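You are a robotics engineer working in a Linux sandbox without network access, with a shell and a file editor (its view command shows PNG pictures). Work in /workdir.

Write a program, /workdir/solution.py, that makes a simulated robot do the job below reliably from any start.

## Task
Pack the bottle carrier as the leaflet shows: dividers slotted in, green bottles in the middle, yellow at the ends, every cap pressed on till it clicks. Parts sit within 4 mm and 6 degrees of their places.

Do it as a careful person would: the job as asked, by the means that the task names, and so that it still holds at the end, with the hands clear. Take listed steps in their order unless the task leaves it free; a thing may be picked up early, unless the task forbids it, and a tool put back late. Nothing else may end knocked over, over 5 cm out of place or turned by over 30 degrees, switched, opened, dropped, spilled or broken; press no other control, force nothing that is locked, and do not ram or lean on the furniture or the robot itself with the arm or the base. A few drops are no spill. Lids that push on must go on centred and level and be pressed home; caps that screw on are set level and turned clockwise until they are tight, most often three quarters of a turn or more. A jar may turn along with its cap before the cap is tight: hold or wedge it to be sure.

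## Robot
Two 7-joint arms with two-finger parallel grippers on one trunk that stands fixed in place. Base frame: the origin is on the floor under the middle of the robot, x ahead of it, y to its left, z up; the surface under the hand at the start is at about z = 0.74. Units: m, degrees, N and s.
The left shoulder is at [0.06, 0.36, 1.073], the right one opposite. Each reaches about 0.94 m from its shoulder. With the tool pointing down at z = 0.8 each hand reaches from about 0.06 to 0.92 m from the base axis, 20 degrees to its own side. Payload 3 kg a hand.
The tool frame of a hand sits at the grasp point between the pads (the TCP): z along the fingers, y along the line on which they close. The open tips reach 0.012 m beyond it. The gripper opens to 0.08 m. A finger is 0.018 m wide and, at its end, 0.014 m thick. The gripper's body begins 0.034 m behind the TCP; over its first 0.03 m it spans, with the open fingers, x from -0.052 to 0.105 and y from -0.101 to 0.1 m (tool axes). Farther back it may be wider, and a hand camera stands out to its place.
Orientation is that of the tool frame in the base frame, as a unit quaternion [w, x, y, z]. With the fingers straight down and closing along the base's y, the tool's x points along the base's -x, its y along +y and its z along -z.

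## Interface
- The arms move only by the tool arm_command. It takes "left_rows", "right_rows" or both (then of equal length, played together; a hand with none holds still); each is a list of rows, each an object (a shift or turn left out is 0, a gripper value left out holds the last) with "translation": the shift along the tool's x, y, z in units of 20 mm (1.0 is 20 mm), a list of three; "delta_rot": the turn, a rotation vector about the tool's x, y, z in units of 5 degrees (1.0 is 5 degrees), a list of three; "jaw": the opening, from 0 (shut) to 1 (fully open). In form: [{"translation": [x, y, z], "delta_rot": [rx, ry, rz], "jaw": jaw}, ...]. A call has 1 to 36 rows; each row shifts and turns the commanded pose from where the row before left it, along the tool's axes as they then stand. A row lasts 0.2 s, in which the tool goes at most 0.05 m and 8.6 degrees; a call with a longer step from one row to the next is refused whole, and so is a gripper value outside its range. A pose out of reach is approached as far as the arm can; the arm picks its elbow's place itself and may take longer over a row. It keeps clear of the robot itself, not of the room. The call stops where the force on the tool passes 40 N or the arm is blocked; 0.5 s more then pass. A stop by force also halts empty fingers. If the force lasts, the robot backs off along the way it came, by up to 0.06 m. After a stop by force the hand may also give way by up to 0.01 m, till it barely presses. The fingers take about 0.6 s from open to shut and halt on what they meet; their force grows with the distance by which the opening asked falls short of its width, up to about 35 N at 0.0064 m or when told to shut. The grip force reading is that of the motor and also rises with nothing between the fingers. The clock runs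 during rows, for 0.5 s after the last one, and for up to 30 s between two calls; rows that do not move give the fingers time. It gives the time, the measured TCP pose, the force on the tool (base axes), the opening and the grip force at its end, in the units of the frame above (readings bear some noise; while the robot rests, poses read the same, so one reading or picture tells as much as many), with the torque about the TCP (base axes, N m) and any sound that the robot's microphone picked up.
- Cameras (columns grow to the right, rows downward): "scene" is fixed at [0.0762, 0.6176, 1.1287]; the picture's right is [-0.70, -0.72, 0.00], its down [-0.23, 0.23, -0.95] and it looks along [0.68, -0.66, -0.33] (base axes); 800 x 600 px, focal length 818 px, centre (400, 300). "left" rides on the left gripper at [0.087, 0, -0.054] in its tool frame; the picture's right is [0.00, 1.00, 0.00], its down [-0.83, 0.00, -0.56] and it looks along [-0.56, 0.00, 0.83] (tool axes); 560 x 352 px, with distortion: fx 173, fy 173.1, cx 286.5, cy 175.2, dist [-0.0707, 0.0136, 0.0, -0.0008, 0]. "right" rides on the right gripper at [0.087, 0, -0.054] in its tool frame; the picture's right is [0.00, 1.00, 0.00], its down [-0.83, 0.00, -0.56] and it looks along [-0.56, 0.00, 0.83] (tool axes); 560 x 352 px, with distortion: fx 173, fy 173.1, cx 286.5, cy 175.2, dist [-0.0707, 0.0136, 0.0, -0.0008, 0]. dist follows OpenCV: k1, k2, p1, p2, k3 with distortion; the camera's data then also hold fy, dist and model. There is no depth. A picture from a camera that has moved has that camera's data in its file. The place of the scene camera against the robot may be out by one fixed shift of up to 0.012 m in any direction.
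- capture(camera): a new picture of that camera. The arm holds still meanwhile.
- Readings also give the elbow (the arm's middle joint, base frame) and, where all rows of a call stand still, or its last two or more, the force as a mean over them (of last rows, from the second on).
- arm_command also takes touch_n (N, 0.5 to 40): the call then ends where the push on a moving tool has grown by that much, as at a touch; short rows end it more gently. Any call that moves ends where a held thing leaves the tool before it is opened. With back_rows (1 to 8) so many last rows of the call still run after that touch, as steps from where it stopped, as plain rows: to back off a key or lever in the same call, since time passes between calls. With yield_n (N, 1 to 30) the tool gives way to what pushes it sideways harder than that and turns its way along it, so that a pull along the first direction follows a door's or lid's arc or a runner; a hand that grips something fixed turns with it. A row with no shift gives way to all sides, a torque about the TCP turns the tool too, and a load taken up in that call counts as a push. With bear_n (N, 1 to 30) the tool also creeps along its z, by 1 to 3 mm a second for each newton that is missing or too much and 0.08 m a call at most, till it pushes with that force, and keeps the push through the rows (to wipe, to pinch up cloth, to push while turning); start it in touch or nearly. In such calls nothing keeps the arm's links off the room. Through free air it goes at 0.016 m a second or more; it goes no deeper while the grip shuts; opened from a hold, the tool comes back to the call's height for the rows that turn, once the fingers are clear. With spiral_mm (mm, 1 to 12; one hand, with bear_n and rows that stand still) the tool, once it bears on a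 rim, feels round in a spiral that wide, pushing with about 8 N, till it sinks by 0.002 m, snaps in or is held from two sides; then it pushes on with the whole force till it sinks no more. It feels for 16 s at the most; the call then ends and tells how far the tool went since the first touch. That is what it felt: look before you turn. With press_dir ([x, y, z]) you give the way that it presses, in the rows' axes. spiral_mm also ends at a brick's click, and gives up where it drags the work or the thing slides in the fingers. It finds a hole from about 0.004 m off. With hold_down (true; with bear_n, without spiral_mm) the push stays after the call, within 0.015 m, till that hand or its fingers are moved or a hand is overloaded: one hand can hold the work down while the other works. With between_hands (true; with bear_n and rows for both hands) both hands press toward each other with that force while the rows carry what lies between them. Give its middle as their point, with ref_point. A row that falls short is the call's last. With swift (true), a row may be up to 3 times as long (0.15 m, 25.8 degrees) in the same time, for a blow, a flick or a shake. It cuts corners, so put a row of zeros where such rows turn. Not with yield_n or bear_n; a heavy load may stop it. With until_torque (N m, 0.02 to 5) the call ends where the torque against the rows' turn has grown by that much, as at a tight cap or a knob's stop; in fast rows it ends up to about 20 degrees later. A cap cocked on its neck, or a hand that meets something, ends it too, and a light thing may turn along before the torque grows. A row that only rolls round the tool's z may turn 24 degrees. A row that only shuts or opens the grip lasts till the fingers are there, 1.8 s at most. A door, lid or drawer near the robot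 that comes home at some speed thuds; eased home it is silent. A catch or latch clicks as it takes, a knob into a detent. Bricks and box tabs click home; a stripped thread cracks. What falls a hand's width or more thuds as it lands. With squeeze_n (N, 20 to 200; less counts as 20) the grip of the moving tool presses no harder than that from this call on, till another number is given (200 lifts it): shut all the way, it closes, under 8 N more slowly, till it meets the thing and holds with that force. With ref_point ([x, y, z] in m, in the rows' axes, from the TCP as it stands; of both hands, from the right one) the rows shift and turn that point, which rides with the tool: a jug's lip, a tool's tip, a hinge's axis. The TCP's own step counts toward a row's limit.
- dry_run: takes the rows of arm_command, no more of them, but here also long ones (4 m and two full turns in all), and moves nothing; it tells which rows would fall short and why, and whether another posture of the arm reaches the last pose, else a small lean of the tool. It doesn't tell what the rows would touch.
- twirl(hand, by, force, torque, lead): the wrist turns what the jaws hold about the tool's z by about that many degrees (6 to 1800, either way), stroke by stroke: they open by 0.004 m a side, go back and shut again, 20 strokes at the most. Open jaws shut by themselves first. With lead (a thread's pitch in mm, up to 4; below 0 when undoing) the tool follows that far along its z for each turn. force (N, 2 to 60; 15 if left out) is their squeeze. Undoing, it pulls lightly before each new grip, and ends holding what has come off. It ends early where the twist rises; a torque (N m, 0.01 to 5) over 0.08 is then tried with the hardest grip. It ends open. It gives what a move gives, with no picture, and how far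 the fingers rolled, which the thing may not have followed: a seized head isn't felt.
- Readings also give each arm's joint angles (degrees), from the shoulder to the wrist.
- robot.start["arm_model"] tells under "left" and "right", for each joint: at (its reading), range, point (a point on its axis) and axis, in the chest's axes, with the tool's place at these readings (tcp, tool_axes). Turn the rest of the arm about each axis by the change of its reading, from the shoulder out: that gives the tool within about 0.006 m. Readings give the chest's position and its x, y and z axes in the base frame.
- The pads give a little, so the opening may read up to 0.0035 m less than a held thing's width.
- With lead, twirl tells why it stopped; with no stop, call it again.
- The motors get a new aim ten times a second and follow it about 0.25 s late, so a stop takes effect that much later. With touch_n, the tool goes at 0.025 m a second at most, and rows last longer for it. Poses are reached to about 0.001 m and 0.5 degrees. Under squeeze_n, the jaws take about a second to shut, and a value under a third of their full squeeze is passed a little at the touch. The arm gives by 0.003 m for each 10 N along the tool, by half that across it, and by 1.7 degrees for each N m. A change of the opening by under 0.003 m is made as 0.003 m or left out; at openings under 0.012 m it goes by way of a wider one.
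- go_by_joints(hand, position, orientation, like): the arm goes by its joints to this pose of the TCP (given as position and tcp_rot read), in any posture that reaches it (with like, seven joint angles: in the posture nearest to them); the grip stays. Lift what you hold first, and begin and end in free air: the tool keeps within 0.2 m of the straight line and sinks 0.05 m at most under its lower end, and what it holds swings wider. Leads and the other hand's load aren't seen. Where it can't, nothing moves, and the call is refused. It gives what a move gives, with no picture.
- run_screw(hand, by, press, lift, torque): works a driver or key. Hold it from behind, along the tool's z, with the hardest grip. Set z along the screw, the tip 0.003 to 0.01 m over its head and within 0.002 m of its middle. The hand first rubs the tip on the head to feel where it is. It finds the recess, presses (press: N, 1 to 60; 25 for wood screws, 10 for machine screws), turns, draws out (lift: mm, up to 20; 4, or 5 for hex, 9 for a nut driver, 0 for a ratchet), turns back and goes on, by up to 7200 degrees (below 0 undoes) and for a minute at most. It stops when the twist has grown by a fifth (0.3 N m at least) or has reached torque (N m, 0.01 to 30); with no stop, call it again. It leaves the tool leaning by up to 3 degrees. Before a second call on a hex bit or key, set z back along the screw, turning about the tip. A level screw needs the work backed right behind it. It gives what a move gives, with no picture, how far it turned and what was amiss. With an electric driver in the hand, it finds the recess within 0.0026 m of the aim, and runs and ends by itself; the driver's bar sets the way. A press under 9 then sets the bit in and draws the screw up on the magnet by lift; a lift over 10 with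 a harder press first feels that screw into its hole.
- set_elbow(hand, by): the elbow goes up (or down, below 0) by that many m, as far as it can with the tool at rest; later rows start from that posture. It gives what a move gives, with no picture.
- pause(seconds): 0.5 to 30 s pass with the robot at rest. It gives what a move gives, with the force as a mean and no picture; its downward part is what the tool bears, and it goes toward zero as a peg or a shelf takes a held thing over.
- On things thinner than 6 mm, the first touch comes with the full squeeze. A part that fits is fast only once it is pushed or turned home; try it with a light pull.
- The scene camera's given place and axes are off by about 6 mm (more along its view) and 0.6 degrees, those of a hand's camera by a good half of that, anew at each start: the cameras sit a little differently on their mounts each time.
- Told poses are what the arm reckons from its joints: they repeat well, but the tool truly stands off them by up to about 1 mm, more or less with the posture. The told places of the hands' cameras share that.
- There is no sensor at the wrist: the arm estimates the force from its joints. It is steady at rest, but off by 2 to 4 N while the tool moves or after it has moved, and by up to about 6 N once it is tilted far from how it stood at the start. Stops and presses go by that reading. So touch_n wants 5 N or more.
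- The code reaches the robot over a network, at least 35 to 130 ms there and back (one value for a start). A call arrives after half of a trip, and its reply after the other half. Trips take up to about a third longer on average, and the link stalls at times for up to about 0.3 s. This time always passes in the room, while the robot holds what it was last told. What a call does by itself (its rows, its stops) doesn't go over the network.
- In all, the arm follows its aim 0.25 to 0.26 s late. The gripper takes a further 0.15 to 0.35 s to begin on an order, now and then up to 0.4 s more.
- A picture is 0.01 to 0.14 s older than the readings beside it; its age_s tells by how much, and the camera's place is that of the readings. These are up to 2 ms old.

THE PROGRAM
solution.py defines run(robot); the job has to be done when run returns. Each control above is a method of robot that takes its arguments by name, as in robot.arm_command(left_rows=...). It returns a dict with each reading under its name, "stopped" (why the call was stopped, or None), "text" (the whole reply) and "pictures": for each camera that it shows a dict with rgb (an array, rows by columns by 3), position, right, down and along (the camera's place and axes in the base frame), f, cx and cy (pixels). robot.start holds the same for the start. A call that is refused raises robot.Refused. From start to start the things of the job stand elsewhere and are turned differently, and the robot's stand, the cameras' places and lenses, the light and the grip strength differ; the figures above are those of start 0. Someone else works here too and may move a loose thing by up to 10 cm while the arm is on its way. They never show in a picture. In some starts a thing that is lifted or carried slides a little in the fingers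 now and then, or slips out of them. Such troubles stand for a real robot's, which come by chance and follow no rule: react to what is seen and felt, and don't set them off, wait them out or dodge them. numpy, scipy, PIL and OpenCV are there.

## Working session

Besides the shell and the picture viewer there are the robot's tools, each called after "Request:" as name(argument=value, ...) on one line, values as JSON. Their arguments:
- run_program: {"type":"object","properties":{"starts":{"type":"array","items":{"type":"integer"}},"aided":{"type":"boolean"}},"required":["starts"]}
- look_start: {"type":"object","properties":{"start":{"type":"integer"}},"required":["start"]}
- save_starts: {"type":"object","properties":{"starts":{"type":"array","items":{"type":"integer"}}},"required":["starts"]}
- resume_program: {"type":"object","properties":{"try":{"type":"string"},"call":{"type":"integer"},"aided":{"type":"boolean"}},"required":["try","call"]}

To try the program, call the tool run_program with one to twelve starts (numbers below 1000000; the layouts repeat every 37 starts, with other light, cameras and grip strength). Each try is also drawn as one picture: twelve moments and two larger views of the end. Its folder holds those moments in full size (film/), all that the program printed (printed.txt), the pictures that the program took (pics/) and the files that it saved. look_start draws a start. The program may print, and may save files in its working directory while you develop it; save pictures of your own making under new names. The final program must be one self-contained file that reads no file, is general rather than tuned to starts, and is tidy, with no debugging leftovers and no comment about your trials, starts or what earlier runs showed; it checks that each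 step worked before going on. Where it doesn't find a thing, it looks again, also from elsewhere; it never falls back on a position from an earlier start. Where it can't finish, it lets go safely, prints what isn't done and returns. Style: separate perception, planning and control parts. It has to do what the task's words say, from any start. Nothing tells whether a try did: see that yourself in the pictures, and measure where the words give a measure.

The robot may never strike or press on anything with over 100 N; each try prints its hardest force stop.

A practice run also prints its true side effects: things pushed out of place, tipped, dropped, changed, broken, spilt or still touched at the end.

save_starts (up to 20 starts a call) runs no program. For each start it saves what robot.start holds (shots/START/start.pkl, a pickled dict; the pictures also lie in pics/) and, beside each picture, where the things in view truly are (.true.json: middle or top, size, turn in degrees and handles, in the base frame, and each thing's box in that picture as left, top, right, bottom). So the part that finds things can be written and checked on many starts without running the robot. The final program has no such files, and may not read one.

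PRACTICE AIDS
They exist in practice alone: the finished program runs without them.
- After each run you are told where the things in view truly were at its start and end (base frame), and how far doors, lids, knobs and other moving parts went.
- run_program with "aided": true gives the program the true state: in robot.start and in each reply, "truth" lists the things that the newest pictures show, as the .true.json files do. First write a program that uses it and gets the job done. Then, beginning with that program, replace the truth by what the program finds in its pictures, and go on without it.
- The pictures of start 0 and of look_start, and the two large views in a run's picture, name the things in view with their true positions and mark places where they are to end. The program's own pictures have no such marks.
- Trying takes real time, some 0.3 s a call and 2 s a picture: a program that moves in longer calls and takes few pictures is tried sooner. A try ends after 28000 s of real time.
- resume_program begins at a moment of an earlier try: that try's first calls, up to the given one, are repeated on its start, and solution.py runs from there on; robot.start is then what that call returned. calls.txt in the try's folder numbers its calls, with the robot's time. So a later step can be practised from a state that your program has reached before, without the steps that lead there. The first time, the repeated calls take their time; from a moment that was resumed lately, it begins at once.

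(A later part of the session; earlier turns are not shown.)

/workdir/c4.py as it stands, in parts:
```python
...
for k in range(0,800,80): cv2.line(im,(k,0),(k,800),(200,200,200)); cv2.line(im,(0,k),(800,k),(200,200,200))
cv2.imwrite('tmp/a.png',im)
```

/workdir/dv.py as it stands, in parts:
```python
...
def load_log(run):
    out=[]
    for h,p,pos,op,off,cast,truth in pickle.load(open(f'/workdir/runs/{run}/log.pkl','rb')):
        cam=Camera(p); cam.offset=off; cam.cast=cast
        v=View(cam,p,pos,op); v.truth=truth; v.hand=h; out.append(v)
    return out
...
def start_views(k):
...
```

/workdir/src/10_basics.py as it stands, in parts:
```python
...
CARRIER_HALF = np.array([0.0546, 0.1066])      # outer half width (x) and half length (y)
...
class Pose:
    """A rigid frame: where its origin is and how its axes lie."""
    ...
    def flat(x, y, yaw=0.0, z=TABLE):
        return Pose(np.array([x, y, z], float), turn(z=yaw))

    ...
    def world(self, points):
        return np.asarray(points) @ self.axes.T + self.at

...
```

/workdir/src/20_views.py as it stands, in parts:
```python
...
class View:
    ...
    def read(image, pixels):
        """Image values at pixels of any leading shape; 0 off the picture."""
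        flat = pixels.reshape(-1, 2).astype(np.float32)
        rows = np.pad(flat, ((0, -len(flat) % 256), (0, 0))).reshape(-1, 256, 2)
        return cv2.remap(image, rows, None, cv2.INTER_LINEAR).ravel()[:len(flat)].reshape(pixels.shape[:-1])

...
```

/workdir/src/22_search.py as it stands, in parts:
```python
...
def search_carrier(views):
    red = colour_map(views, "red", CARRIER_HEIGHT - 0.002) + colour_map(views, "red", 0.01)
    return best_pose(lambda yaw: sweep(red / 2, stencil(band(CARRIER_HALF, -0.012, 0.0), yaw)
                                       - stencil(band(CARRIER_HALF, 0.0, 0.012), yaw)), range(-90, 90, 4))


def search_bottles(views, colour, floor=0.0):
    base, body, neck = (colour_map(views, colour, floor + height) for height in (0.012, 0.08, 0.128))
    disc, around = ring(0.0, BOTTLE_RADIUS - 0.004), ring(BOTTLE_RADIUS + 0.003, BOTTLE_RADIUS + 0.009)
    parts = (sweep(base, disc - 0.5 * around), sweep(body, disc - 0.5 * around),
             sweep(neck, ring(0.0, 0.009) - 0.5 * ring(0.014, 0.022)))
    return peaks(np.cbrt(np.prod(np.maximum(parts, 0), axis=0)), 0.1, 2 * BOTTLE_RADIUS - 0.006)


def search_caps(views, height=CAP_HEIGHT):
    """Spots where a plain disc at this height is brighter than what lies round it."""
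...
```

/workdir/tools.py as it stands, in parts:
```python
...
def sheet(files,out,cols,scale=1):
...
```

Request:
run_program(starts=[37,39,40,42,44,48,50,52,53,55], aided=true)

```text
start 37: the program ran to its end; ended at 32 s after 24 calls; force stops 0; side effects: none; picture: runs/013_start37/film.png
truly, at the start (base frame, m): long divider middle [0.889, -0.022, 0.773], turned -88.0 degrees; short divider middle [0.787, -0.025, 0.773], turned -88.0 degrees; short divider middle [0.821, -0.024, 0.773], turned -88.0 degrees; short divider middle [0.855, -0.023, 0.773], turned -88.0 degrees; refill bottle middle [0.718, 0.195, 0.809], turned -72.0 degrees; refill bottle middle [0.831, 0.123, 0.809], turned -29.0 degrees; refill bottle middle [0.685, 0.331, 0.809], turned -15.0 degrees; refill bottle middle [0.792, 0.323, 0.809], turned 79.0 degrees; refill bottle middle [0.74, -0.178, 0.809], turned 96.0 degrees; refill bottle middle [0.847, -0.209, 0.809], turned 169.0 degrees; refill bottle middle [0.689, -0.317, 0.809], turned -164.0 degrees; refill bottle middle [0.803, -0.325, 0.809], turned -103.0 degrees; bottle cap middle [0.588, 0.014, 0.751], turned 177.0 degrees; bottle cap middle [0.549, 0.226, 0.751], turned 131.0 degrees; bottle cap middle [0.572, 0.167, 0.751], turned -39.0 degrees; bottle cap middle [0.584, 0.365, 0.751], turned -23.0 degrees
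truly, at the end (base frame, m): long divider middle [0.889, -0.022, 0.773], turned -88.0 degrees; short divider middle [0.787, -0.025, 0.773], turned -88.0 degrees; short divider middle [0.821, -0.024, 0.773], turned -88.0 degrees; short divider middle [0.855, -0.023, 0.773], turned -88.0 degrees; refill bottle middle [0.718, 0.195, 0.809], turned -72.0 degrees; refill bottle middle [0.831, 0.123, 0.809], turned -29.0 degrees; refill bottle middle [0.685, 0.331, 0.809], turned -15.0 degrees; refill bottle middle [0.792, 0.323, 0.809], turned 79.0 degrees; refill bottle middle [0.74, -0.178, 0.809], turned 96.0 degrees; refill bottle middle [0.847, -0.209, 0.809], turned 169.0 degrees; refill bottle middle [0.689, -0.317, 0.809], turned -164.0 degrees; refill bottle middle [0.803, -0.325, 0.809], turned -103.0 degrees; bottle cap middle [0.588, 0.014, 0.751], turned 177.0 degrees; bottle cap middle [0.549, 0.226, 0.751], turned 131.0 degrees; bottle cap middle [0.572, 0.167, 0.751], turned -39.0 degrees; bottle cap middle [0.584, 0.365, 0.751], turned -23.0 degrees
[ 0.69 -0.  ] [0.69 0.  ] 2.0
cal 0.99 [-1.53 -0.16  1.07  0.1   0.3   0.41 -0.61 -1.27 -0.47] [692.35   0.75 739.53] 0.1
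[0.69 0.  ] [ 0.69 -0.  ] -2.0
cal 0.99 [ 3.88 -0.26  1.88  0.11 -0.37 -0.29  1.69  1.39 -0.01] [691.74   0.33 739.99] -0.2

start 39: the program ran to its end; ended at 31 s after 24 calls; force stops 0; side effects: none; picture: runs/013_start39/film.png
truly, at the start (base frame, m): long divider middle [0.833, -0.024, 0.773], turned -89.0 degrees; short divider middle [0.731, -0.025, 0.773], turned -89.0 degrees; short divider middle [0.765, -0.025, 0.773], turned -89.0 degrees; short divider middle [0.799, -0.024, 0.773], turned -89.0 degrees; refill bottle middle [0.706, 0.13, 0.809], turned -91.0 degrees; refill bottle middle [0.807, 0.139, 0.809], turned -151.0 degrees; refill bottle middle [0.669, 0.237, 0.809], turned 44.0 degrees; refill bottle middle [0.823, 0.228, 0.809], turned 47.0 degrees; refill bottle middle [0.615, -0.226, 0.809], turned 85.0 degrees; refill bottle middle [0.747, -0.244, 0.809], turned 147.0 degrees; refill bottle middle [0.606, -0.351, 0.809], turned -146.0 degrees; refill bottle middle [0.706, -0.401, 0.809], turned -142.0 degrees; bottle cap middle [0.492, -0.005, 0.751], turned -139.0 degrees; bottle cap middle [0.576, 0.122, 0.751], turned -55.0 degrees; bottle cap middle [0.64, 0.148, 0.751], turned 96.0 degrees; bottle cap middle [0.452, 0.148, 0.751], turned -167.0 degrees
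truly, at the end (base frame, m): long divider middle [0.833, -0.024, 0.773], turned -89.0 degrees; short divider middle [0.731, -0.025, 0.773], turned -89.0 degrees; short divider middle [0.765, -0.025, 0.773], turned -89.0 degrees; short divider middle [0.799, -0.024, 0.773], turned -89.0 degrees; refill bottle middle [0.706, 0.13, 0.809], turned -91.0 degrees; refill bottle middle [0.807, 0.139, 0.809], turned -151.0 degrees; refill bottle middle [0.669, 0.237, 0.809], turned 44.0 degrees; refill bottle middle [0.823, 0.228, 0.809], turned 47.0 degrees; refill bottle middle [0.615, -0.226, 0.809], turned 85.0 degrees; refill bottle middle [0.747, -0.244, 0.809], turned 147.0 degrees; refill bottle middle [0.606, -0.351, 0.809], turned -146.0 degrees; refill bottle middle [0.706, -0.401, 0.809], turned -142.0 degrees; bottle cap middle [0.492, -0.005, 0.751], turned -139.0 degrees; bottle cap middle [0.576, 0.122, 0.751], turned -55.0 degrees; bottle cap middle [0.64, 0.148, 0.751], turned 96.0 degrees; bottle cap middle [0.452, 0.148, 0.751], turned -167.0 degrees
[ 0.64 -0.05] [ 0.64 -0.05] -2.0
cal 0.99 [-2.56  2.15  0.17  0.34  0.36  0.27 -0.18 -0.84 -0.73] [641.79 -49.83 739.27] 0.1
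[ 0.64 -0.05] [ 0.64 -0.05] -2.0
cal 1.00 [-0.49  2.98 -7.18  0.02  0.14 -0.03  0.19  2.56 -0.26] [642.28 -49.45 739.74] -0.2

start 40: the program ran to its end; ended at 33 s after 24 calls; force stops 0; side effects: none; picture: runs/013_start40/film.png
truly, at the start (base frame, m): long divider middle [0.846, 0.002, 0.773], turned -87.0 degrees; short divider middle [0.744, -0.004, 0.773], turned -87.0 degrees; short divider middle [0.778, -0.002, 0.773], turned -87.0 degrees; short divider middle [0.812, 0.0, 0.773], turned -87.0 degrees; refill bottle middle [0.774, 0.119, 0.809], turned -117.0 degrees; refill bottle middle [0.735, 0.203, 0.809], turned -52.0 degrees; refill bottle middle [0.644, 0.324, 0.809], turned 23.0 degrees; refill bottle middle [0.811, 0.283, 0.809], turned 49.0 degrees; refill bottle middle [0.628, -0.192, 0.809], turned 113.0 degrees; refill bottle middle [0.824, -0.15, 0.809], turned 166.0 degrees; refill bottle middle [0.655, -0.286, 0.809], turned -153.0 degrees; refill bottle middle [0.815, -0.245, 0.809], turned -151.0 degrees; bottle cap middle [0.66, 0.192, 0.751], turned 41.0 degrees; bottle cap middle [0.551, 0.213, 0.751], turned 110.0 degrees; bottle cap middle [0.442, 0.247, 0.751], turned -123.0 degrees; bottle cap middle [0.625, 0.254, 0.751], turned 103.0 degrees
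truly, at the end (base frame, m): long divider middle [0.846, 0.002, 0.773], turned -87.0 degrees; short divider middle [0.744, -0.004, 0.773], turned -87.0 degrees; short divider middle [0.778, -0.002, 0.773], turned -87.0 degrees; short divider middle [0.812, 0.0, 0.773], turned -87.0 degrees; refill bottle middle [0.774, 0.119, 0.809], turned -117.0 degrees; refill bottle middle [0.735, 0.203, 0.809], turned -52.0 degrees; refill bottle middle [0.644, 0.324, 0.809], turned 23.0 degrees; refill bottle middle [0.811, 0.283, 0.809], turned 49.0 degrees; refill bottle middle [0.628, -0.192, 0.809], turned 113.0 degrees; refill bottle middle [0.824, -0.15, 0.809], turned 166.0 degrees; refill bottle middle [0.655, -0.286, 0.809], turned -153.0 degrees; refill bottle middle [0.815, -0.245, 0.809], turned -151.0 degrees; bottle cap middle [0.66, 0.192, 0.751], turned 41.0 degrees; bottle cap middle [0.551, 0.213, 0.751], turned 110.0 degrees; bottle cap middle [0.442, 0.247, 0.751], turned -123.0 degrees; bottle cap middle [0.625, 0.254, 0.751], turned 103.0 degrees
[0.64 0.  ] [0.64 0.  ] -2.0
cal 1.00 [ 0.58 -2.72 -1.51  0.29 -0.03 -0.29 -0.57  1.31 -0.7 ] [641.48   0.33 739.3 ] 0.0
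[0.64 0.  ] [0.64 0.  ] -2.0
cal 0.99 [-1.47  0.07  1.18  0.25 -0.27 -0.06  0.49 -2.52 -0.53] [642.4   -0.54 739.47] -0.2

start 42: the program ran to its end; ended at 33 s after 24 calls; force stops 0; side effects: none; picture: runs/013_start42/film.png
truly, at the start (base frame, m): long divider middle [0.867, -0.002, 0.773], turned -90.0 degrees; short divider middle [0.765, -0.001, 0.773], turned -90.0 degrees; short divider middle [0.799, -0.001, 0.773], turned -90.0 degrees; short divider middle [0.833, -0.002, 0.773], turned -90.0 degrees; refill bottle middle [0.63, 0.163, 0.809], turned 129.0 degrees; refill bottle middle [0.797, 0.118, 0.809], turned -28.0 degrees; refill bottle middle [0.808, 0.204, 0.809], turned -27.0 degrees; refill bottle middle [0.753, 0.294, 0.809], turned 68.0 degrees; refill bottle middle [0.632, -0.157, 0.809], turned 99.0 degrees; refill bottle middle [0.781, -0.137, 0.809], turned 159.0 degrees; refill bottle middle [0.637, -0.328, 0.809], turned -163.0 degrees; refill bottle middle [0.681, -0.248, 0.809], turned -92.0 degrees; bottle cap middle [0.481, 0.029, 0.751], turned -25.0 degrees; bottle cap middle [0.529, 0.106, 0.751], turned -138.0 degrees; bottle cap middle [0.513, 0.182, 0.751], turned 127.0 degrees; bottle cap middle [0.562, 0.396, 0.751], turned 15.0 degrees
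truly, at the end (base frame, m): long divider middle [0.867, -0.002, 0.773], turned -90.0 degrees; short divider middle [0.765, -0.001, 0.773], turned -90.0 degrees; short divider middle [0.799, -0.001, 0.773], turned -90.0 degrees; short divider middle [0.833, -0.002, 0.773], turned -90.0 degrees; refill bottle middle [0.63, 0.163, 0.809], turned 129.0 degrees; refill bottle middle [0.797, 0.118, 0.809], turned -28.0 degrees; refill bottle middle [0.808, 0.204, 0.809], turned -27.0 degrees; refill bottle middle [0.753, 0.294, 0.809], turned 68.0 degrees; refill bottle middle [0.632, -0.157, 0.809], turned 99.0 degrees; refill bottle middle [0.781, -0.137, 0.809], turned 159.0 degrees; refill bottle middle [0.637, -0.328, 0.809], turned -163.0 degrees; refill bottle middle [0.681, -0.248, 0.809], turned -92.0 degrees; bottle cap middle [0.481, 0.029, 0.751], turned -25.0 degrees; bottle cap middle [0.529, 0.106, 0.751], turned -138.0 degrees; bottle cap middle [0.513, 0.182, 0.751], turned 127.0 degrees; bottle cap middle [0.562, 0.396, 0.751], turned 15.0 degrees
[0.64 0.  ] [0.64 0.  ] 2.0
cal 1.00 [-1.58  1.78  0.42  0.14 -0.06 -0.02 -0.57 -2.92 -0.44] [641.33  -0.9  739.56] 0.1
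[ 0.64 -0.  ] [0.64 0.  ] 2.0
cal 1.00 [-2.57  1.8   3.22 -0.33  0.08  0.19  3.1   0.54 -0.38] [642.08  -0.35 739.62] 0.2

start 44: the program ran to its end; ended at 32 s after 24 calls; force stops 0; side effects: none; picture: runs/013_start44/film.png
truly, at the start (base frame, m): long divider middle [0.85, -0.017, 0.773], turned -99.0 degrees; short divider middle [0.749, -0.001, 0.773], turned -99.0 degrees; short divider middle [0.783, -0.007, 0.773], turned -99.0 degrees; short divider middle [0.817, -0.012, 0.773], turned -99.0 degrees; refill bottle middle [0.634, 0.201, 0.809], turned -125.0 degrees; refill bottle middle [0.803, 0.162, 0.809], turned 66.0 degrees; refill bottle middle [0.687, 0.275, 0.809], turned 9.0 degrees; refill bottle middle [0.759, 0.298, 0.809], turned 67.0 degrees; refill bottle middle [0.741, -0.116, 0.809], turned 93.0 degrees; refill bottle middle [0.65, -0.169, 0.809], turned 146.0 degrees; refill bottle middle [0.643, -0.271, 0.809], turned 155.0 degrees; refill bottle middle [0.817, -0.177, 0.809], turned -147.0 degrees; bottle cap middle [0.472, 0.116, 0.751], turned 23.0 degrees; bottle cap middle [0.52, 0.05, 0.751], turned 170.0 degrees; bottle cap middle [0.401, 0.202, 0.751], turned 74.0 degrees; bottle cap middle [0.441, 0.319, 0.751], turned -56.0 degrees
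truly, at the end (base frame, m): long divider middle [0.85, -0.017, 0.773], turned -99.0 degrees; short divider middle [0.749, -0.001, 0.773], turned -99.0 degrees; short divider middle [0.783, -0.007, 0.773], turned -99.0 degrees; short divider middle [0.817, -0.012, 0.773], turned -99.0 degrees; refill bottle middle [0.634, 0.201, 0.809], turned -125.0 degrees; refill bottle middle [0.803, 0.162, 0.809], turned 66.0 degrees; refill bottle middle [0.687, 0.275, 0.809], turned 9.0 degrees; refill bottle middle [0.759, 0.298, 0.809], turned 67.0 degrees; refill bottle middle [0.741, -0.116, 0.809], turned 93.0 degrees; refill bottle middle [0.65, -0.169, 0.809], turned 146.0 degrees; refill bottle middle [0.643, -0.271, 0.809], turned 155.0 degrees; refill bottle middle [0.817, -0.177, 0.809], turned -147.0 degrees; bottle cap middle [0.472, 0.116, 0.751], turned 23.0 degrees; bottle cap middle [0.52, 0.05, 0.751], turned 170.0 degrees; bottle cap middle [0.401, 0.202, 0.751], turned 74.0 degrees; bottle cap middle [0.441, 0.319, 0.751], turned -56.0 degrees
[ 0.64 -0.  ] [0.64 0.  ] 2.0
cal 1.00 [-2.29 -1.48  1.23 -0.03  0.06  0.16  0.17 -2.45  0.29] [642.26  -0.44 740.29] 0.2
[ 0.64 -0.  ] [ 0.64 -0.  ] 2.0
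cal 0.99 [ 1.17  1.99  0.73 -0.   -0.17 -0.14  1.68  0.4  -0.67] [640.67  -0.54 739.33] 0.1

start 48: the program ran to its end; ended at 32 s after 24 calls; force stops 0; side effects: none; picture: runs/013_start48/film.png
truly, at the start (base frame, m): long divider middle [0.839, 0.094, 0.773], turned -89.0 degrees; short divider middle [0.737, 0.093, 0.773], turned -89.0 degrees; short divider middle [0.771, 0.093, 0.773], turned -89.0 degrees; short divider middle [0.805, 0.094, 0.773], turned -89.0 degrees; refill bottle middle [0.668, 0.305, 0.809], turned -107.0 degrees; refill bottle middle [0.817, 0.302, 0.809], turned -43.0 degrees; refill bottle middle [0.643, 0.398, 0.809], turned 8.0 degrees; refill bottle middle [0.776, 0.43, 0.809], turned 53.0 degrees; refill bottle middle [0.784, -0.001, 0.809], turned 104.0 degrees; refill bottle middle [0.681, -0.1, 0.809], turned 165.0 degrees; refill bottle middle [0.683, -0.208, 0.809], turned -177.0 degrees; refill bottle middle [0.819, -0.184, 0.809], turned -114.0 degrees; bottle cap middle [0.474, 0.151, 0.751], turned -113.0 degrees; bottle cap middle [0.414, 0.174, 0.751], turned 119.0 degrees; bottle cap middle [0.562, 0.266, 0.751], turned -131.0 degrees; bottle cap middle [0.538, 0.428, 0.751], turned -179.0 degrees
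truly, at the end (base frame, m): long divider middle [0.839, 0.094, 0.773], turned -89.0 degrees; short divider middle [0.737, 0.093, 0.773], turned -89.0 degrees; short divider middle [0.771, 0.093, 0.773], turned -89.0 degrees; short divider middle [0.805, 0.094, 0.773], turned -89.0 degrees; refill bottle middle [0.668, 0.305, 0.809], turned -107.0 degrees; refill bottle middle [0.817, 0.302, 0.809], turned -43.0 degrees; refill bottle middle [0.643, 0.398, 0.809], turned 8.0 degrees; refill bottle middle [0.776, 0.43, 0.809], turned 53.0 degrees; refill bottle middle [0.784, -0.001, 0.809], turned 104.0 degrees; refill bottle middle [0.681, -0.1, 0.809], turned 165.0 degrees; refill bottle middle [0.683, -0.208, 0.809], turned -177.0 degrees; refill bottle middle [0.819, -0.184, 0.809], turned -114.0 degrees; bottle cap middle [0.474, 0.151, 0.751], turned -113.0 degrees; bottle cap middle [0.414, 0.174, 0.751], turned 119.0 degrees; bottle cap middle [0.562, 0.266, 0.751], turned -131.0 degrees; bottle cap middle [0.538, 0.428, 0.751], turned -179.0 degrees
[0.64 0.1 ] [0.64 0.1 ] 2.0
cal 1.00 [ 2.86 -0.22  1.28  0.16 -0.09 -0.16  2.54 -0.78 -0.92] [641.56 100.3  739.08] 0.1
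[0.64 0.1 ] [0.64 0.1 ] 2.0
cal 1.00 [-1.71 -1.99  2.02  0.3  -0.38 -0.16  0.22 -1.27 -0.05] [642.27  99.74 739.95] 0.1

start 50: the program ran to its end; ended at 32 s after 24 calls; force stops 0; side effects: none; picture: runs/013_start50/film.png
truly, at the start (base frame, m): long divider middle [0.855, -0.093, 0.773], turned -91.0 degrees; short divider middle [0.753, -0.091, 0.773], turned -91.0 degrees; short divider middle [0.787, -0.091, 0.773], turned -91.0 degrees; short divider middle [0.821, -0.092, 0.773], turned -91.0 degrees; refill bottle middle [0.761, 0.064, 0.809], turned -80.0 degrees; refill bottle middle [0.844, 0.104, 0.809], turned -48.0 degrees; refill bottle middle [0.641, 0.12, 0.809], turned 38.0 degrees; refill bottle middle [0.755, 0.278, 0.809], turned 57.0 degrees; refill bottle middle [0.655, -0.257, 0.809], turned 103.0 degrees; refill bottle middle [0.794, -0.214, 0.809], turned 111.0 degrees; refill bottle middle [0.677, -0.369, 0.809], turned -152.0 degrees; refill bottle middle [0.839, -0.337, 0.809], turned -130.0 degrees; bottle cap middle [0.475, 0.083, 0.751], turned -134.0 degrees; bottle cap middle [0.545, 0.068, 0.751], turned -162.0 degrees; bottle cap middle [0.47, 0.207, 0.751], turned -131.0 degrees; bottle cap middle [0.569, 0.333, 0.751], turned -94.0 degrees
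truly, at the end (base frame, m): long divider middle [0.855, -0.093, 0.773], turned -91.0 degrees; short divider middle [0.753, -0.091, 0.773], turned -91.0 degrees; short divider middle [0.787, -0.091, 0.773], turned -91.0 degrees; short divider middle [0.821, -0.092, 0.773], turned -91.0 degrees; refill bottle middle [0.761, 0.064, 0.809], turned -80.0 degrees; refill bottle middle [0.844, 0.104, 0.809], turned -48.0 degrees; refill bottle middle [0.641, 0.12, 0.809], turned 38.0 degrees; refill bottle middle [0.755, 0.278, 0.809], turned 57.0 degrees; refill bottle middle [0.655, -0.257, 0.809], turned 103.0 degrees; refill bottle middle [0.794, -0.214, 0.809], turned 111.0 degrees; refill bottle middle [0.677, -0.369, 0.809], turned -152.0 degrees; refill bottle middle [0.839, -0.337, 0.809], turned -130.0 degrees; bottle cap middle [0.475, 0.083, 0.751], turned -134.0 degrees; bottle cap middle [0.545, 0.068, 0.751], turned -162.0 degrees; bottle cap middle [0.47, 0.207, 0.751], turned -131.0 degrees; bottle cap middle [0.569, 0.333, 0.751], turned -94.0 degrees
[ 0.64 -0.05] [ 0.64 -0.05] -2.0
cal 1.00 [-1.91 -1.72  6.08  0.04  0.08  0.19  2.06 -4.66 -0.32] [641.22 -50.58 739.68] 0.4
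[ 0.64 -0.05] [ 0.64 -0.05] -2.0
cal 1.00 [-1.57  0.27  2.99  0.08 -0.04 -0.14  2.48 -0.68 -0.64] [641.45 -49.76 739.36] -0.2

start 52: the program ran to its end; ended at 31 s after 24 calls; force stops 0; side effects: none; picture: runs/013_start52/film.png
truly, at the start (base frame, m): long divider middle [0.846, -0.052, 0.773], turned -89.0 degrees; short divider middle [0.744, -0.054, 0.773], turned -89.0 degrees; short divider middle [0.778, -0.054, 0.773], turned -89.0 degrees; short divider middle [0.812, -0.053, 0.773], turned -89.0 degrees; refill bottle middle [0.566, 0.099, 0.809], turned -82.0 degrees; refill bottle middle [0.749, 0.062, 0.809], turned -151.0 degrees; refill bottle middle [0.652, 0.141, 0.809], turned 39.0 degrees; refill bottle middle [0.792, 0.189, 0.809], turned 64.0 degrees; refill bottle middle [0.632, -0.305, 0.809], turned 103.0 degrees; refill bottle middle [0.815, -0.31, 0.809], turned 171.0 degrees; refill bottle middle [0.666, -0.404, 0.809], turned 163.0 degrees; refill bottle middle [0.71, -0.287, 0.809], turned -123.0 degrees; bottle cap middle [0.641, 0.073, 0.751], turned 21.0 degrees; bottle cap middle [0.515, 0.019, 0.751], turned 132.0 degrees; bottle cap middle [0.395, 0.094, 0.751], turned -35.0 degrees; bottle cap middle [0.551, 0.335, 0.751], turned -81.0 degrees
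truly, at the end (base frame, m): long divider middle [0.846, -0.052, 0.773], turned -89.0 degrees; short divider middle [0.744, -0.054, 0.773], turned -89.0 degrees; short divider middle [0.778, -0.054, 0.773], turned -89.0 degrees; short divider middle [0.812, -0.053, 0.773], turned -89.0 degrees; refill bottle middle [0.566, 0.099, 0.809], turned -82.0 degrees; refill bottle middle [0.749, 0.062, 0.809], turned -151.0 degrees; refill bottle middle [0.652, 0.141, 0.809], turned 39.0 degrees; refill bottle middle [0.792, 0.189, 0.809], turned 64.0 degrees; refill bottle middle [0.632, -0.305, 0.809], turned 103.0 degrees; refill bottle middle [0.815, -0.31, 0.809], turned 171.0 degrees; refill bottle middle [0.666, -0.404, 0.809], turned 163.0 degrees; refill bottle middle [0.71, -0.287, 0.809], turned -123.0 degrees; bottle cap middle [0.641, 0.073, 0.751], turned 21.0 degrees; bottle cap middle [0.515, 0.019, 0.751], turned 132.0 degrees; bottle cap middle [0.395, 0.094, 0.751], turned -35.0 degrees; bottle cap middle [0.551, 0.335, 0.751], turned -81.0 degrees
[ 0.64 -0.09] [ 0.64 -0.1 ] 2.0
cal 0.99 [ 2.37  4.5  -0.41  0.31 -0.15 -0.11  3.09 -2.54 -0.46] [642.   -99.65 739.54] 0.1
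[ 0.64 -0.1 ] [ 0.64 -0.1 ] -2.0
cal 1.00 [-0.59  0.22  3.9   0.15 -0.27 -0.17  3.03  0.03 -0.46] [ 642.03 -100.08  739.54] -0.3

start 53: the program ran to its end; ended at 34 s after 24 calls; force stops 0; side effects: none; picture: runs/013_start53/film.png
truly, at the start (base frame, m): long divider middle [0.853, 0.1, 0.773], turned -90.0 degrees; short divider middle [0.751, 0.1, 0.773], turned -90.0 degrees; short divider middle [0.785, 0.1, 0.773], turned -90.0 degrees; short divider middle [0.819, 0.1, 0.773], turned -90.0 degrees; refill bottle middle [0.761, 0.219, 0.809], turned -89.0 degrees; refill bottle middle [0.683, 0.269, 0.809], turned -67.0 degrees; refill bottle middle [0.758, 0.311, 0.809], turned 9.0 degrees; refill bottle middle [0.693, 0.4, 0.809], turned 47.0 degrees; refill bottle middle [0.68, -0.065, 0.809], turned 94.0 degrees; refill bottle middle [0.792, -0.031, 0.809], turned 142.0 degrees; refill bottle middle [0.635, -0.138, 0.809], turned -142.0 degrees; refill bottle middle [0.846, -0.185, 0.809], turned -157.0 degrees; bottle cap middle [0.557, 0.265, 0.751], turned -146.0 degrees; bottle cap middle [0.635, 0.331, 0.751], turned 95.0 degrees; bottle cap middle [0.457, 0.255, 0.751], turned 15.0 degrees; bottle cap middle [0.627, 0.456, 0.751], turned -110.0 degrees
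truly, at the end (base frame, m): long divider middle [0.853, 0.1, 0.773], turned -90.0 degrees; short divider middle [0.751, 0.1, 0.773], turned -90.0 degrees; short divider middle [0.785, 0.1, 0.773], turned -90.0 degrees; short divider middle [0.819, 0.1, 0.773], turned -90.0 degrees; refill bottle middle [0.761, 0.219, 0.809], turned -89.0 degrees; refill bottle middle [0.683, 0.269, 0.809], turned -67.0 degrees; refill bottle middle [0.758, 0.311, 0.809], turned 9.0 degrees; refill bottle middle [0.693, 0.4, 0.809], turned 47.0 degrees; refill bottle middle [0.68, -0.065, 0.809], turned 94.0 degrees; refill bottle middle [0.792, -0.031, 0.809], turned 142.0 degrees; refill bottle middle [0.635, -0.138, 0.809], turned -142.0 degrees; refill bottle middle [0.846, -0.185, 0.809], turned -157.0 degrees; bottle cap middle [0.557, 0.265, 0.751], turned -146.0 degrees; bottle cap middle [0.635, 0.331, 0.751], turned 95.0 degrees; bottle cap middle [0.457, 0.255, 0.751], turned 15.0 degrees; bottle cap middle [0.627, 0.456, 0.751], turned -110.0 degrees
[0.64 0.1 ] [0.64 0.1 ] -2.0
cal 1.00 [-2.62  1.08  3.51 -0.02 -0.04 -0.16  0.99 -4.29  0.27] [642.84  99.67 740.27] -0.2
[0.64 0.1 ] [0.64 0.1 ] 2.0
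cal 0.99 [-0.02 -1.07 -2.68  0.41 -0.16  0.05 -3.06 -3.02 -0.31] [642.05 100.87 739.69] -0.1

start 55: the program crashed; ended at 20 s after 15 calls; force stops 0; side effects: none; picture: runs/013_start55/film.png
truly, at the start (base frame, m): long divider middle [0.896, 0.055, 0.773], turned -97.0 degrees; short divider middle [0.795, 0.067, 0.773], turned -97.0 degrees; short divider middle [0.828, 0.063, 0.773], turned -97.0 degrees; short divider middle [0.862, 0.059, 0.773], turned -97.0 degrees; refill bottle middle [0.69, 0.21, 0.809], turned -85.0 degrees; refill bottle middle [0.762, 0.204, 0.809], turned -62.0 degrees; refill bottle middle [0.844, 0.206, 0.809], turned -6.0 degrees; refill bottle middle [0.808, 0.284, 0.809], turned 46.0 degrees; refill bottle middle [0.651, -0.121, 0.809], turned 130.0 degrees; refill bottle middle [0.813, -0.155, 0.809], turned 128.0 degrees; refill bottle middle [0.727, -0.207, 0.809], turned -164.0 degrees; refill bottle middle [0.841, -0.256, 0.809], turned -96.0 degrees; bottle cap middle [0.588, 0.143, 0.751], turned -170.0 degrees; bottle cap middle [0.715, 0.325, 0.751], turned 54.0 degrees; bottle cap middle [0.498, 0.312, 0.751], turned -19.0 degrees; bottle cap middle [0.569, 0.378, 0.751], turned 91.0 degrees
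truly, at the end (base frame, m): long divider middle [0.896, 0.055, 0.773], turned -97.0 degrees; short divider middle [0.795, 0.067, 0.773], turned -97.0 degrees; short divider middle [0.828, 0.063, 0.773], turned -97.0 degrees; short divider middle [0.862, 0.059, 0.773], turned -97.0 degrees; refill bottle middle [0.69, 0.21, 0.809], turned -85.0 degrees; refill bottle middle [0.762, 0.204, 0.809], turned -62.0 degrees; refill bottle middle [0.844, 0.206, 0.809], turned -6.0 degrees; refill bottle middle [0.808, 0.284, 0.809], turned 46.0 degrees; refill bottle middle [0.651, -0.121, 0.809], turned 130.0 degrees; refill bottle middle [0.813, -0.155, 0.809], turned 128.0 degrees; refill bottle middle [0.727, -0.207, 0.809], turned -164.0 degrees; refill bottle middle [0.841, -0.256, 0.809], turned -96.0 degrees; bottle cap middle [0.588, 0.143, 0.751], turned -170.0 degrees; bottle cap middle [0.715, 0.325, 0.751], turned 54.0 degrees; bottle cap middle [0.498, 0.312, 0.751], turned -19.0 degrees; bottle cap middle [0.569, 0.378, 0.751], turned 91.0 degrees
[0.69 0.05] [0.69 0.05] -2.0
cal 1.00 [ 1.97 -0.85 -0.72  0.21  0.01 -0.21  2.06  0.74 -0.18] [692.03  50.81 739.82] 0.2
Traceback (most recent call last):
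  File "solution.py", line 560, in run
    A.move(Pose.hand(c.at+[0.06,0,0.23],0)); v1=A.look()
    ~~~~~~^^^^^^^^^^^^^^^^^^^^^^^^^^^^^^^^^
  File "solution.py", line 496, in move
    raise Setback(f"the {self.name} arm was stopped: {self.reply['stopped'] or 'out of reach'}")
<run_path>.Setback: the right arm was stopped: out of reach
```

```bash
cd /workdir; cat >> dv.py <<'EOF'
SURV=(37,39,40,42,44,48,50,52,53)
def survey_views(k):
    V=load_log(f'013_start{k}')
    cams={v.hand:v.camera for v in V}
    for v in V: v.camera=cams[v.hand]
    T=V[-1].truth
    return V,T
EOF
cat > t2.py <<'EOF'
exec(open('dv.py').read())
ims=[]
for k in SURV:
    V,T=survey_views(k); t=time.time()
    T=start_views(k-37)[1]
    c,s=search_carrier(V)
    B=[np.array(x['centre'][:2]) for x in T if 'refill' in x['name']]
    line=f'{k} car {s:.2f}'
    im=np.full((330,520,3),255,np.uint8); P=lambda p:(int(260-p[1]*500),int(470-p[0]*500))
    cv2.polylines(im,[np.array([P(c.world([a*CARRIER_HALF[0],b*CARRIER_HALF[1],0])) for a,b in ((1,1),(1,-1),(-1,-1),(-1,1))])],True,(0,0,255),2)
    for x in T:
        if 'divider' in x['name']:
            d=Pose.flat(*x['centre'][:2],x['yaw']); h=x['size'][0]/2; cv2.line(im,P(d.world([h,0,0])),P(d.world([-h,0,0])),(0,80,140),2)
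    for col in ('green','yellow'):
        f=search_bottles(V,col)
        line+=f' {col[0]}:'+' '.join(f'{s:.2f}/{min(np.linalg.norm(p.xy-b) for b in B)*1e3:.0f}' for p,s in f[:6])
        for p,s in f[:4]: cv2.circle(im,P(p.xy),11,(0,150,0) if col=='green' else (0,200,230),-1)
    f=search_caps(V)
    for p,s in f[:8]: cv2.circle(im,P(p.xy),7,(90,90,90),2)
    line+=' caps '+' '.join(f'{s:.2f}'[1:] for p,s in f[:10])
    cv2.putText(im,str(k),(4,16),0,0.55,(255,0,0),2); cv2.rectangle(im,(0,0),(519,329),(0,0,0))
    for x in (0.4,0.5,0.6,0.7,0.8): cv2.line(im,P((x,0.52)),P((x,0.5)),(0,0,0))
    ims.append(im)
    print(line,f'{time.time()-t:.1f}s')
sheet(ims,'tmp/a.png',3)
EOF
python3 t2.py
```

```text
37 car 0.54 g:0.61/8 0.61/9 0.52/7 0.52/7 0.10/54 y:0.61/6 0.60/8 0.58/6 0.46/9 0.16/45 0.14/59 caps .95 .93 .93 .92 .92 .91 .91 .89 .80 .79 1.7s
39 car 0.55 g:0.61/8 0.53/7 0.49/6 0.44/6 y:0.62/8 0.62/8 0.57/8 0.46/7 0.10/36 caps .95 .94 .92 .92 .91 .91 .90 .80 .77 .76 1.6s
40 car 0.56 g:0.61/5 0.53/8 0.53/9 0.44/4 y:0.65/6 0.55/7 0.51/8 0.47/9 0.19/17 caps .95 .95 .94 .91 .91 .91 .86 .81 .75 .73 1.6s
42 car 0.53 g:0.60/8 0.60/7 0.49/8 0.31/5 0.20/38 y:0.64/8 0.59/9 0.59/6 0.36/4 0.22/42 0.12/140 caps .92 .92 .91 .89 .89 .89 .89 .81 .79 .74 1.6s
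44 car 0.54 g:0.57/10 0.49/13 0.47/8 0.30/8 0.13/45 0.11/72 y:0.64/7 0.61/9 0.55/7 0.44/9 0.16/33 0.12/84 caps .94 .92 .91 .91 .88 .87 .87 .69 .67 .66 1.6s
48 car 0.53 g:0.63/10 0.55/6 0.51/7 0.47/7 0.15/36 y:0.66/4 0.65/8 0.56/7 0.52/8 caps .95 .94 .92 .92 .92 .91 .89 .86 .79 .76 1.6s
50 car 0.55 g:0.55/8 0.53/8 0.48/7 0.45/7 y:0.60/6 0.56/5 0.51/7 0.36/2 0.12/67 caps .92 .91 .91 .90 .87 .86 .86 .80 .74 .70 1.6s
52 car 0.55 g:0.60/6 0.55/7 0.44/5 0.38/4 y:0.58/4 0.53/14 0.52/10 0.44/6 caps .95 .92 .90 .90 .89 .86 .80 .79 .77 .74 1.6s
53 car 0.55 g:0.62/9 0.60/8 0.54/10 0.52/9 0.11/134 y:0.70/6 0.65/8 0.49/8 0.43/5 0.15/36 0.11/69 caps .95 .94 .93 .92 .91 .91 .89 .86 .80 .80 1.6s
```

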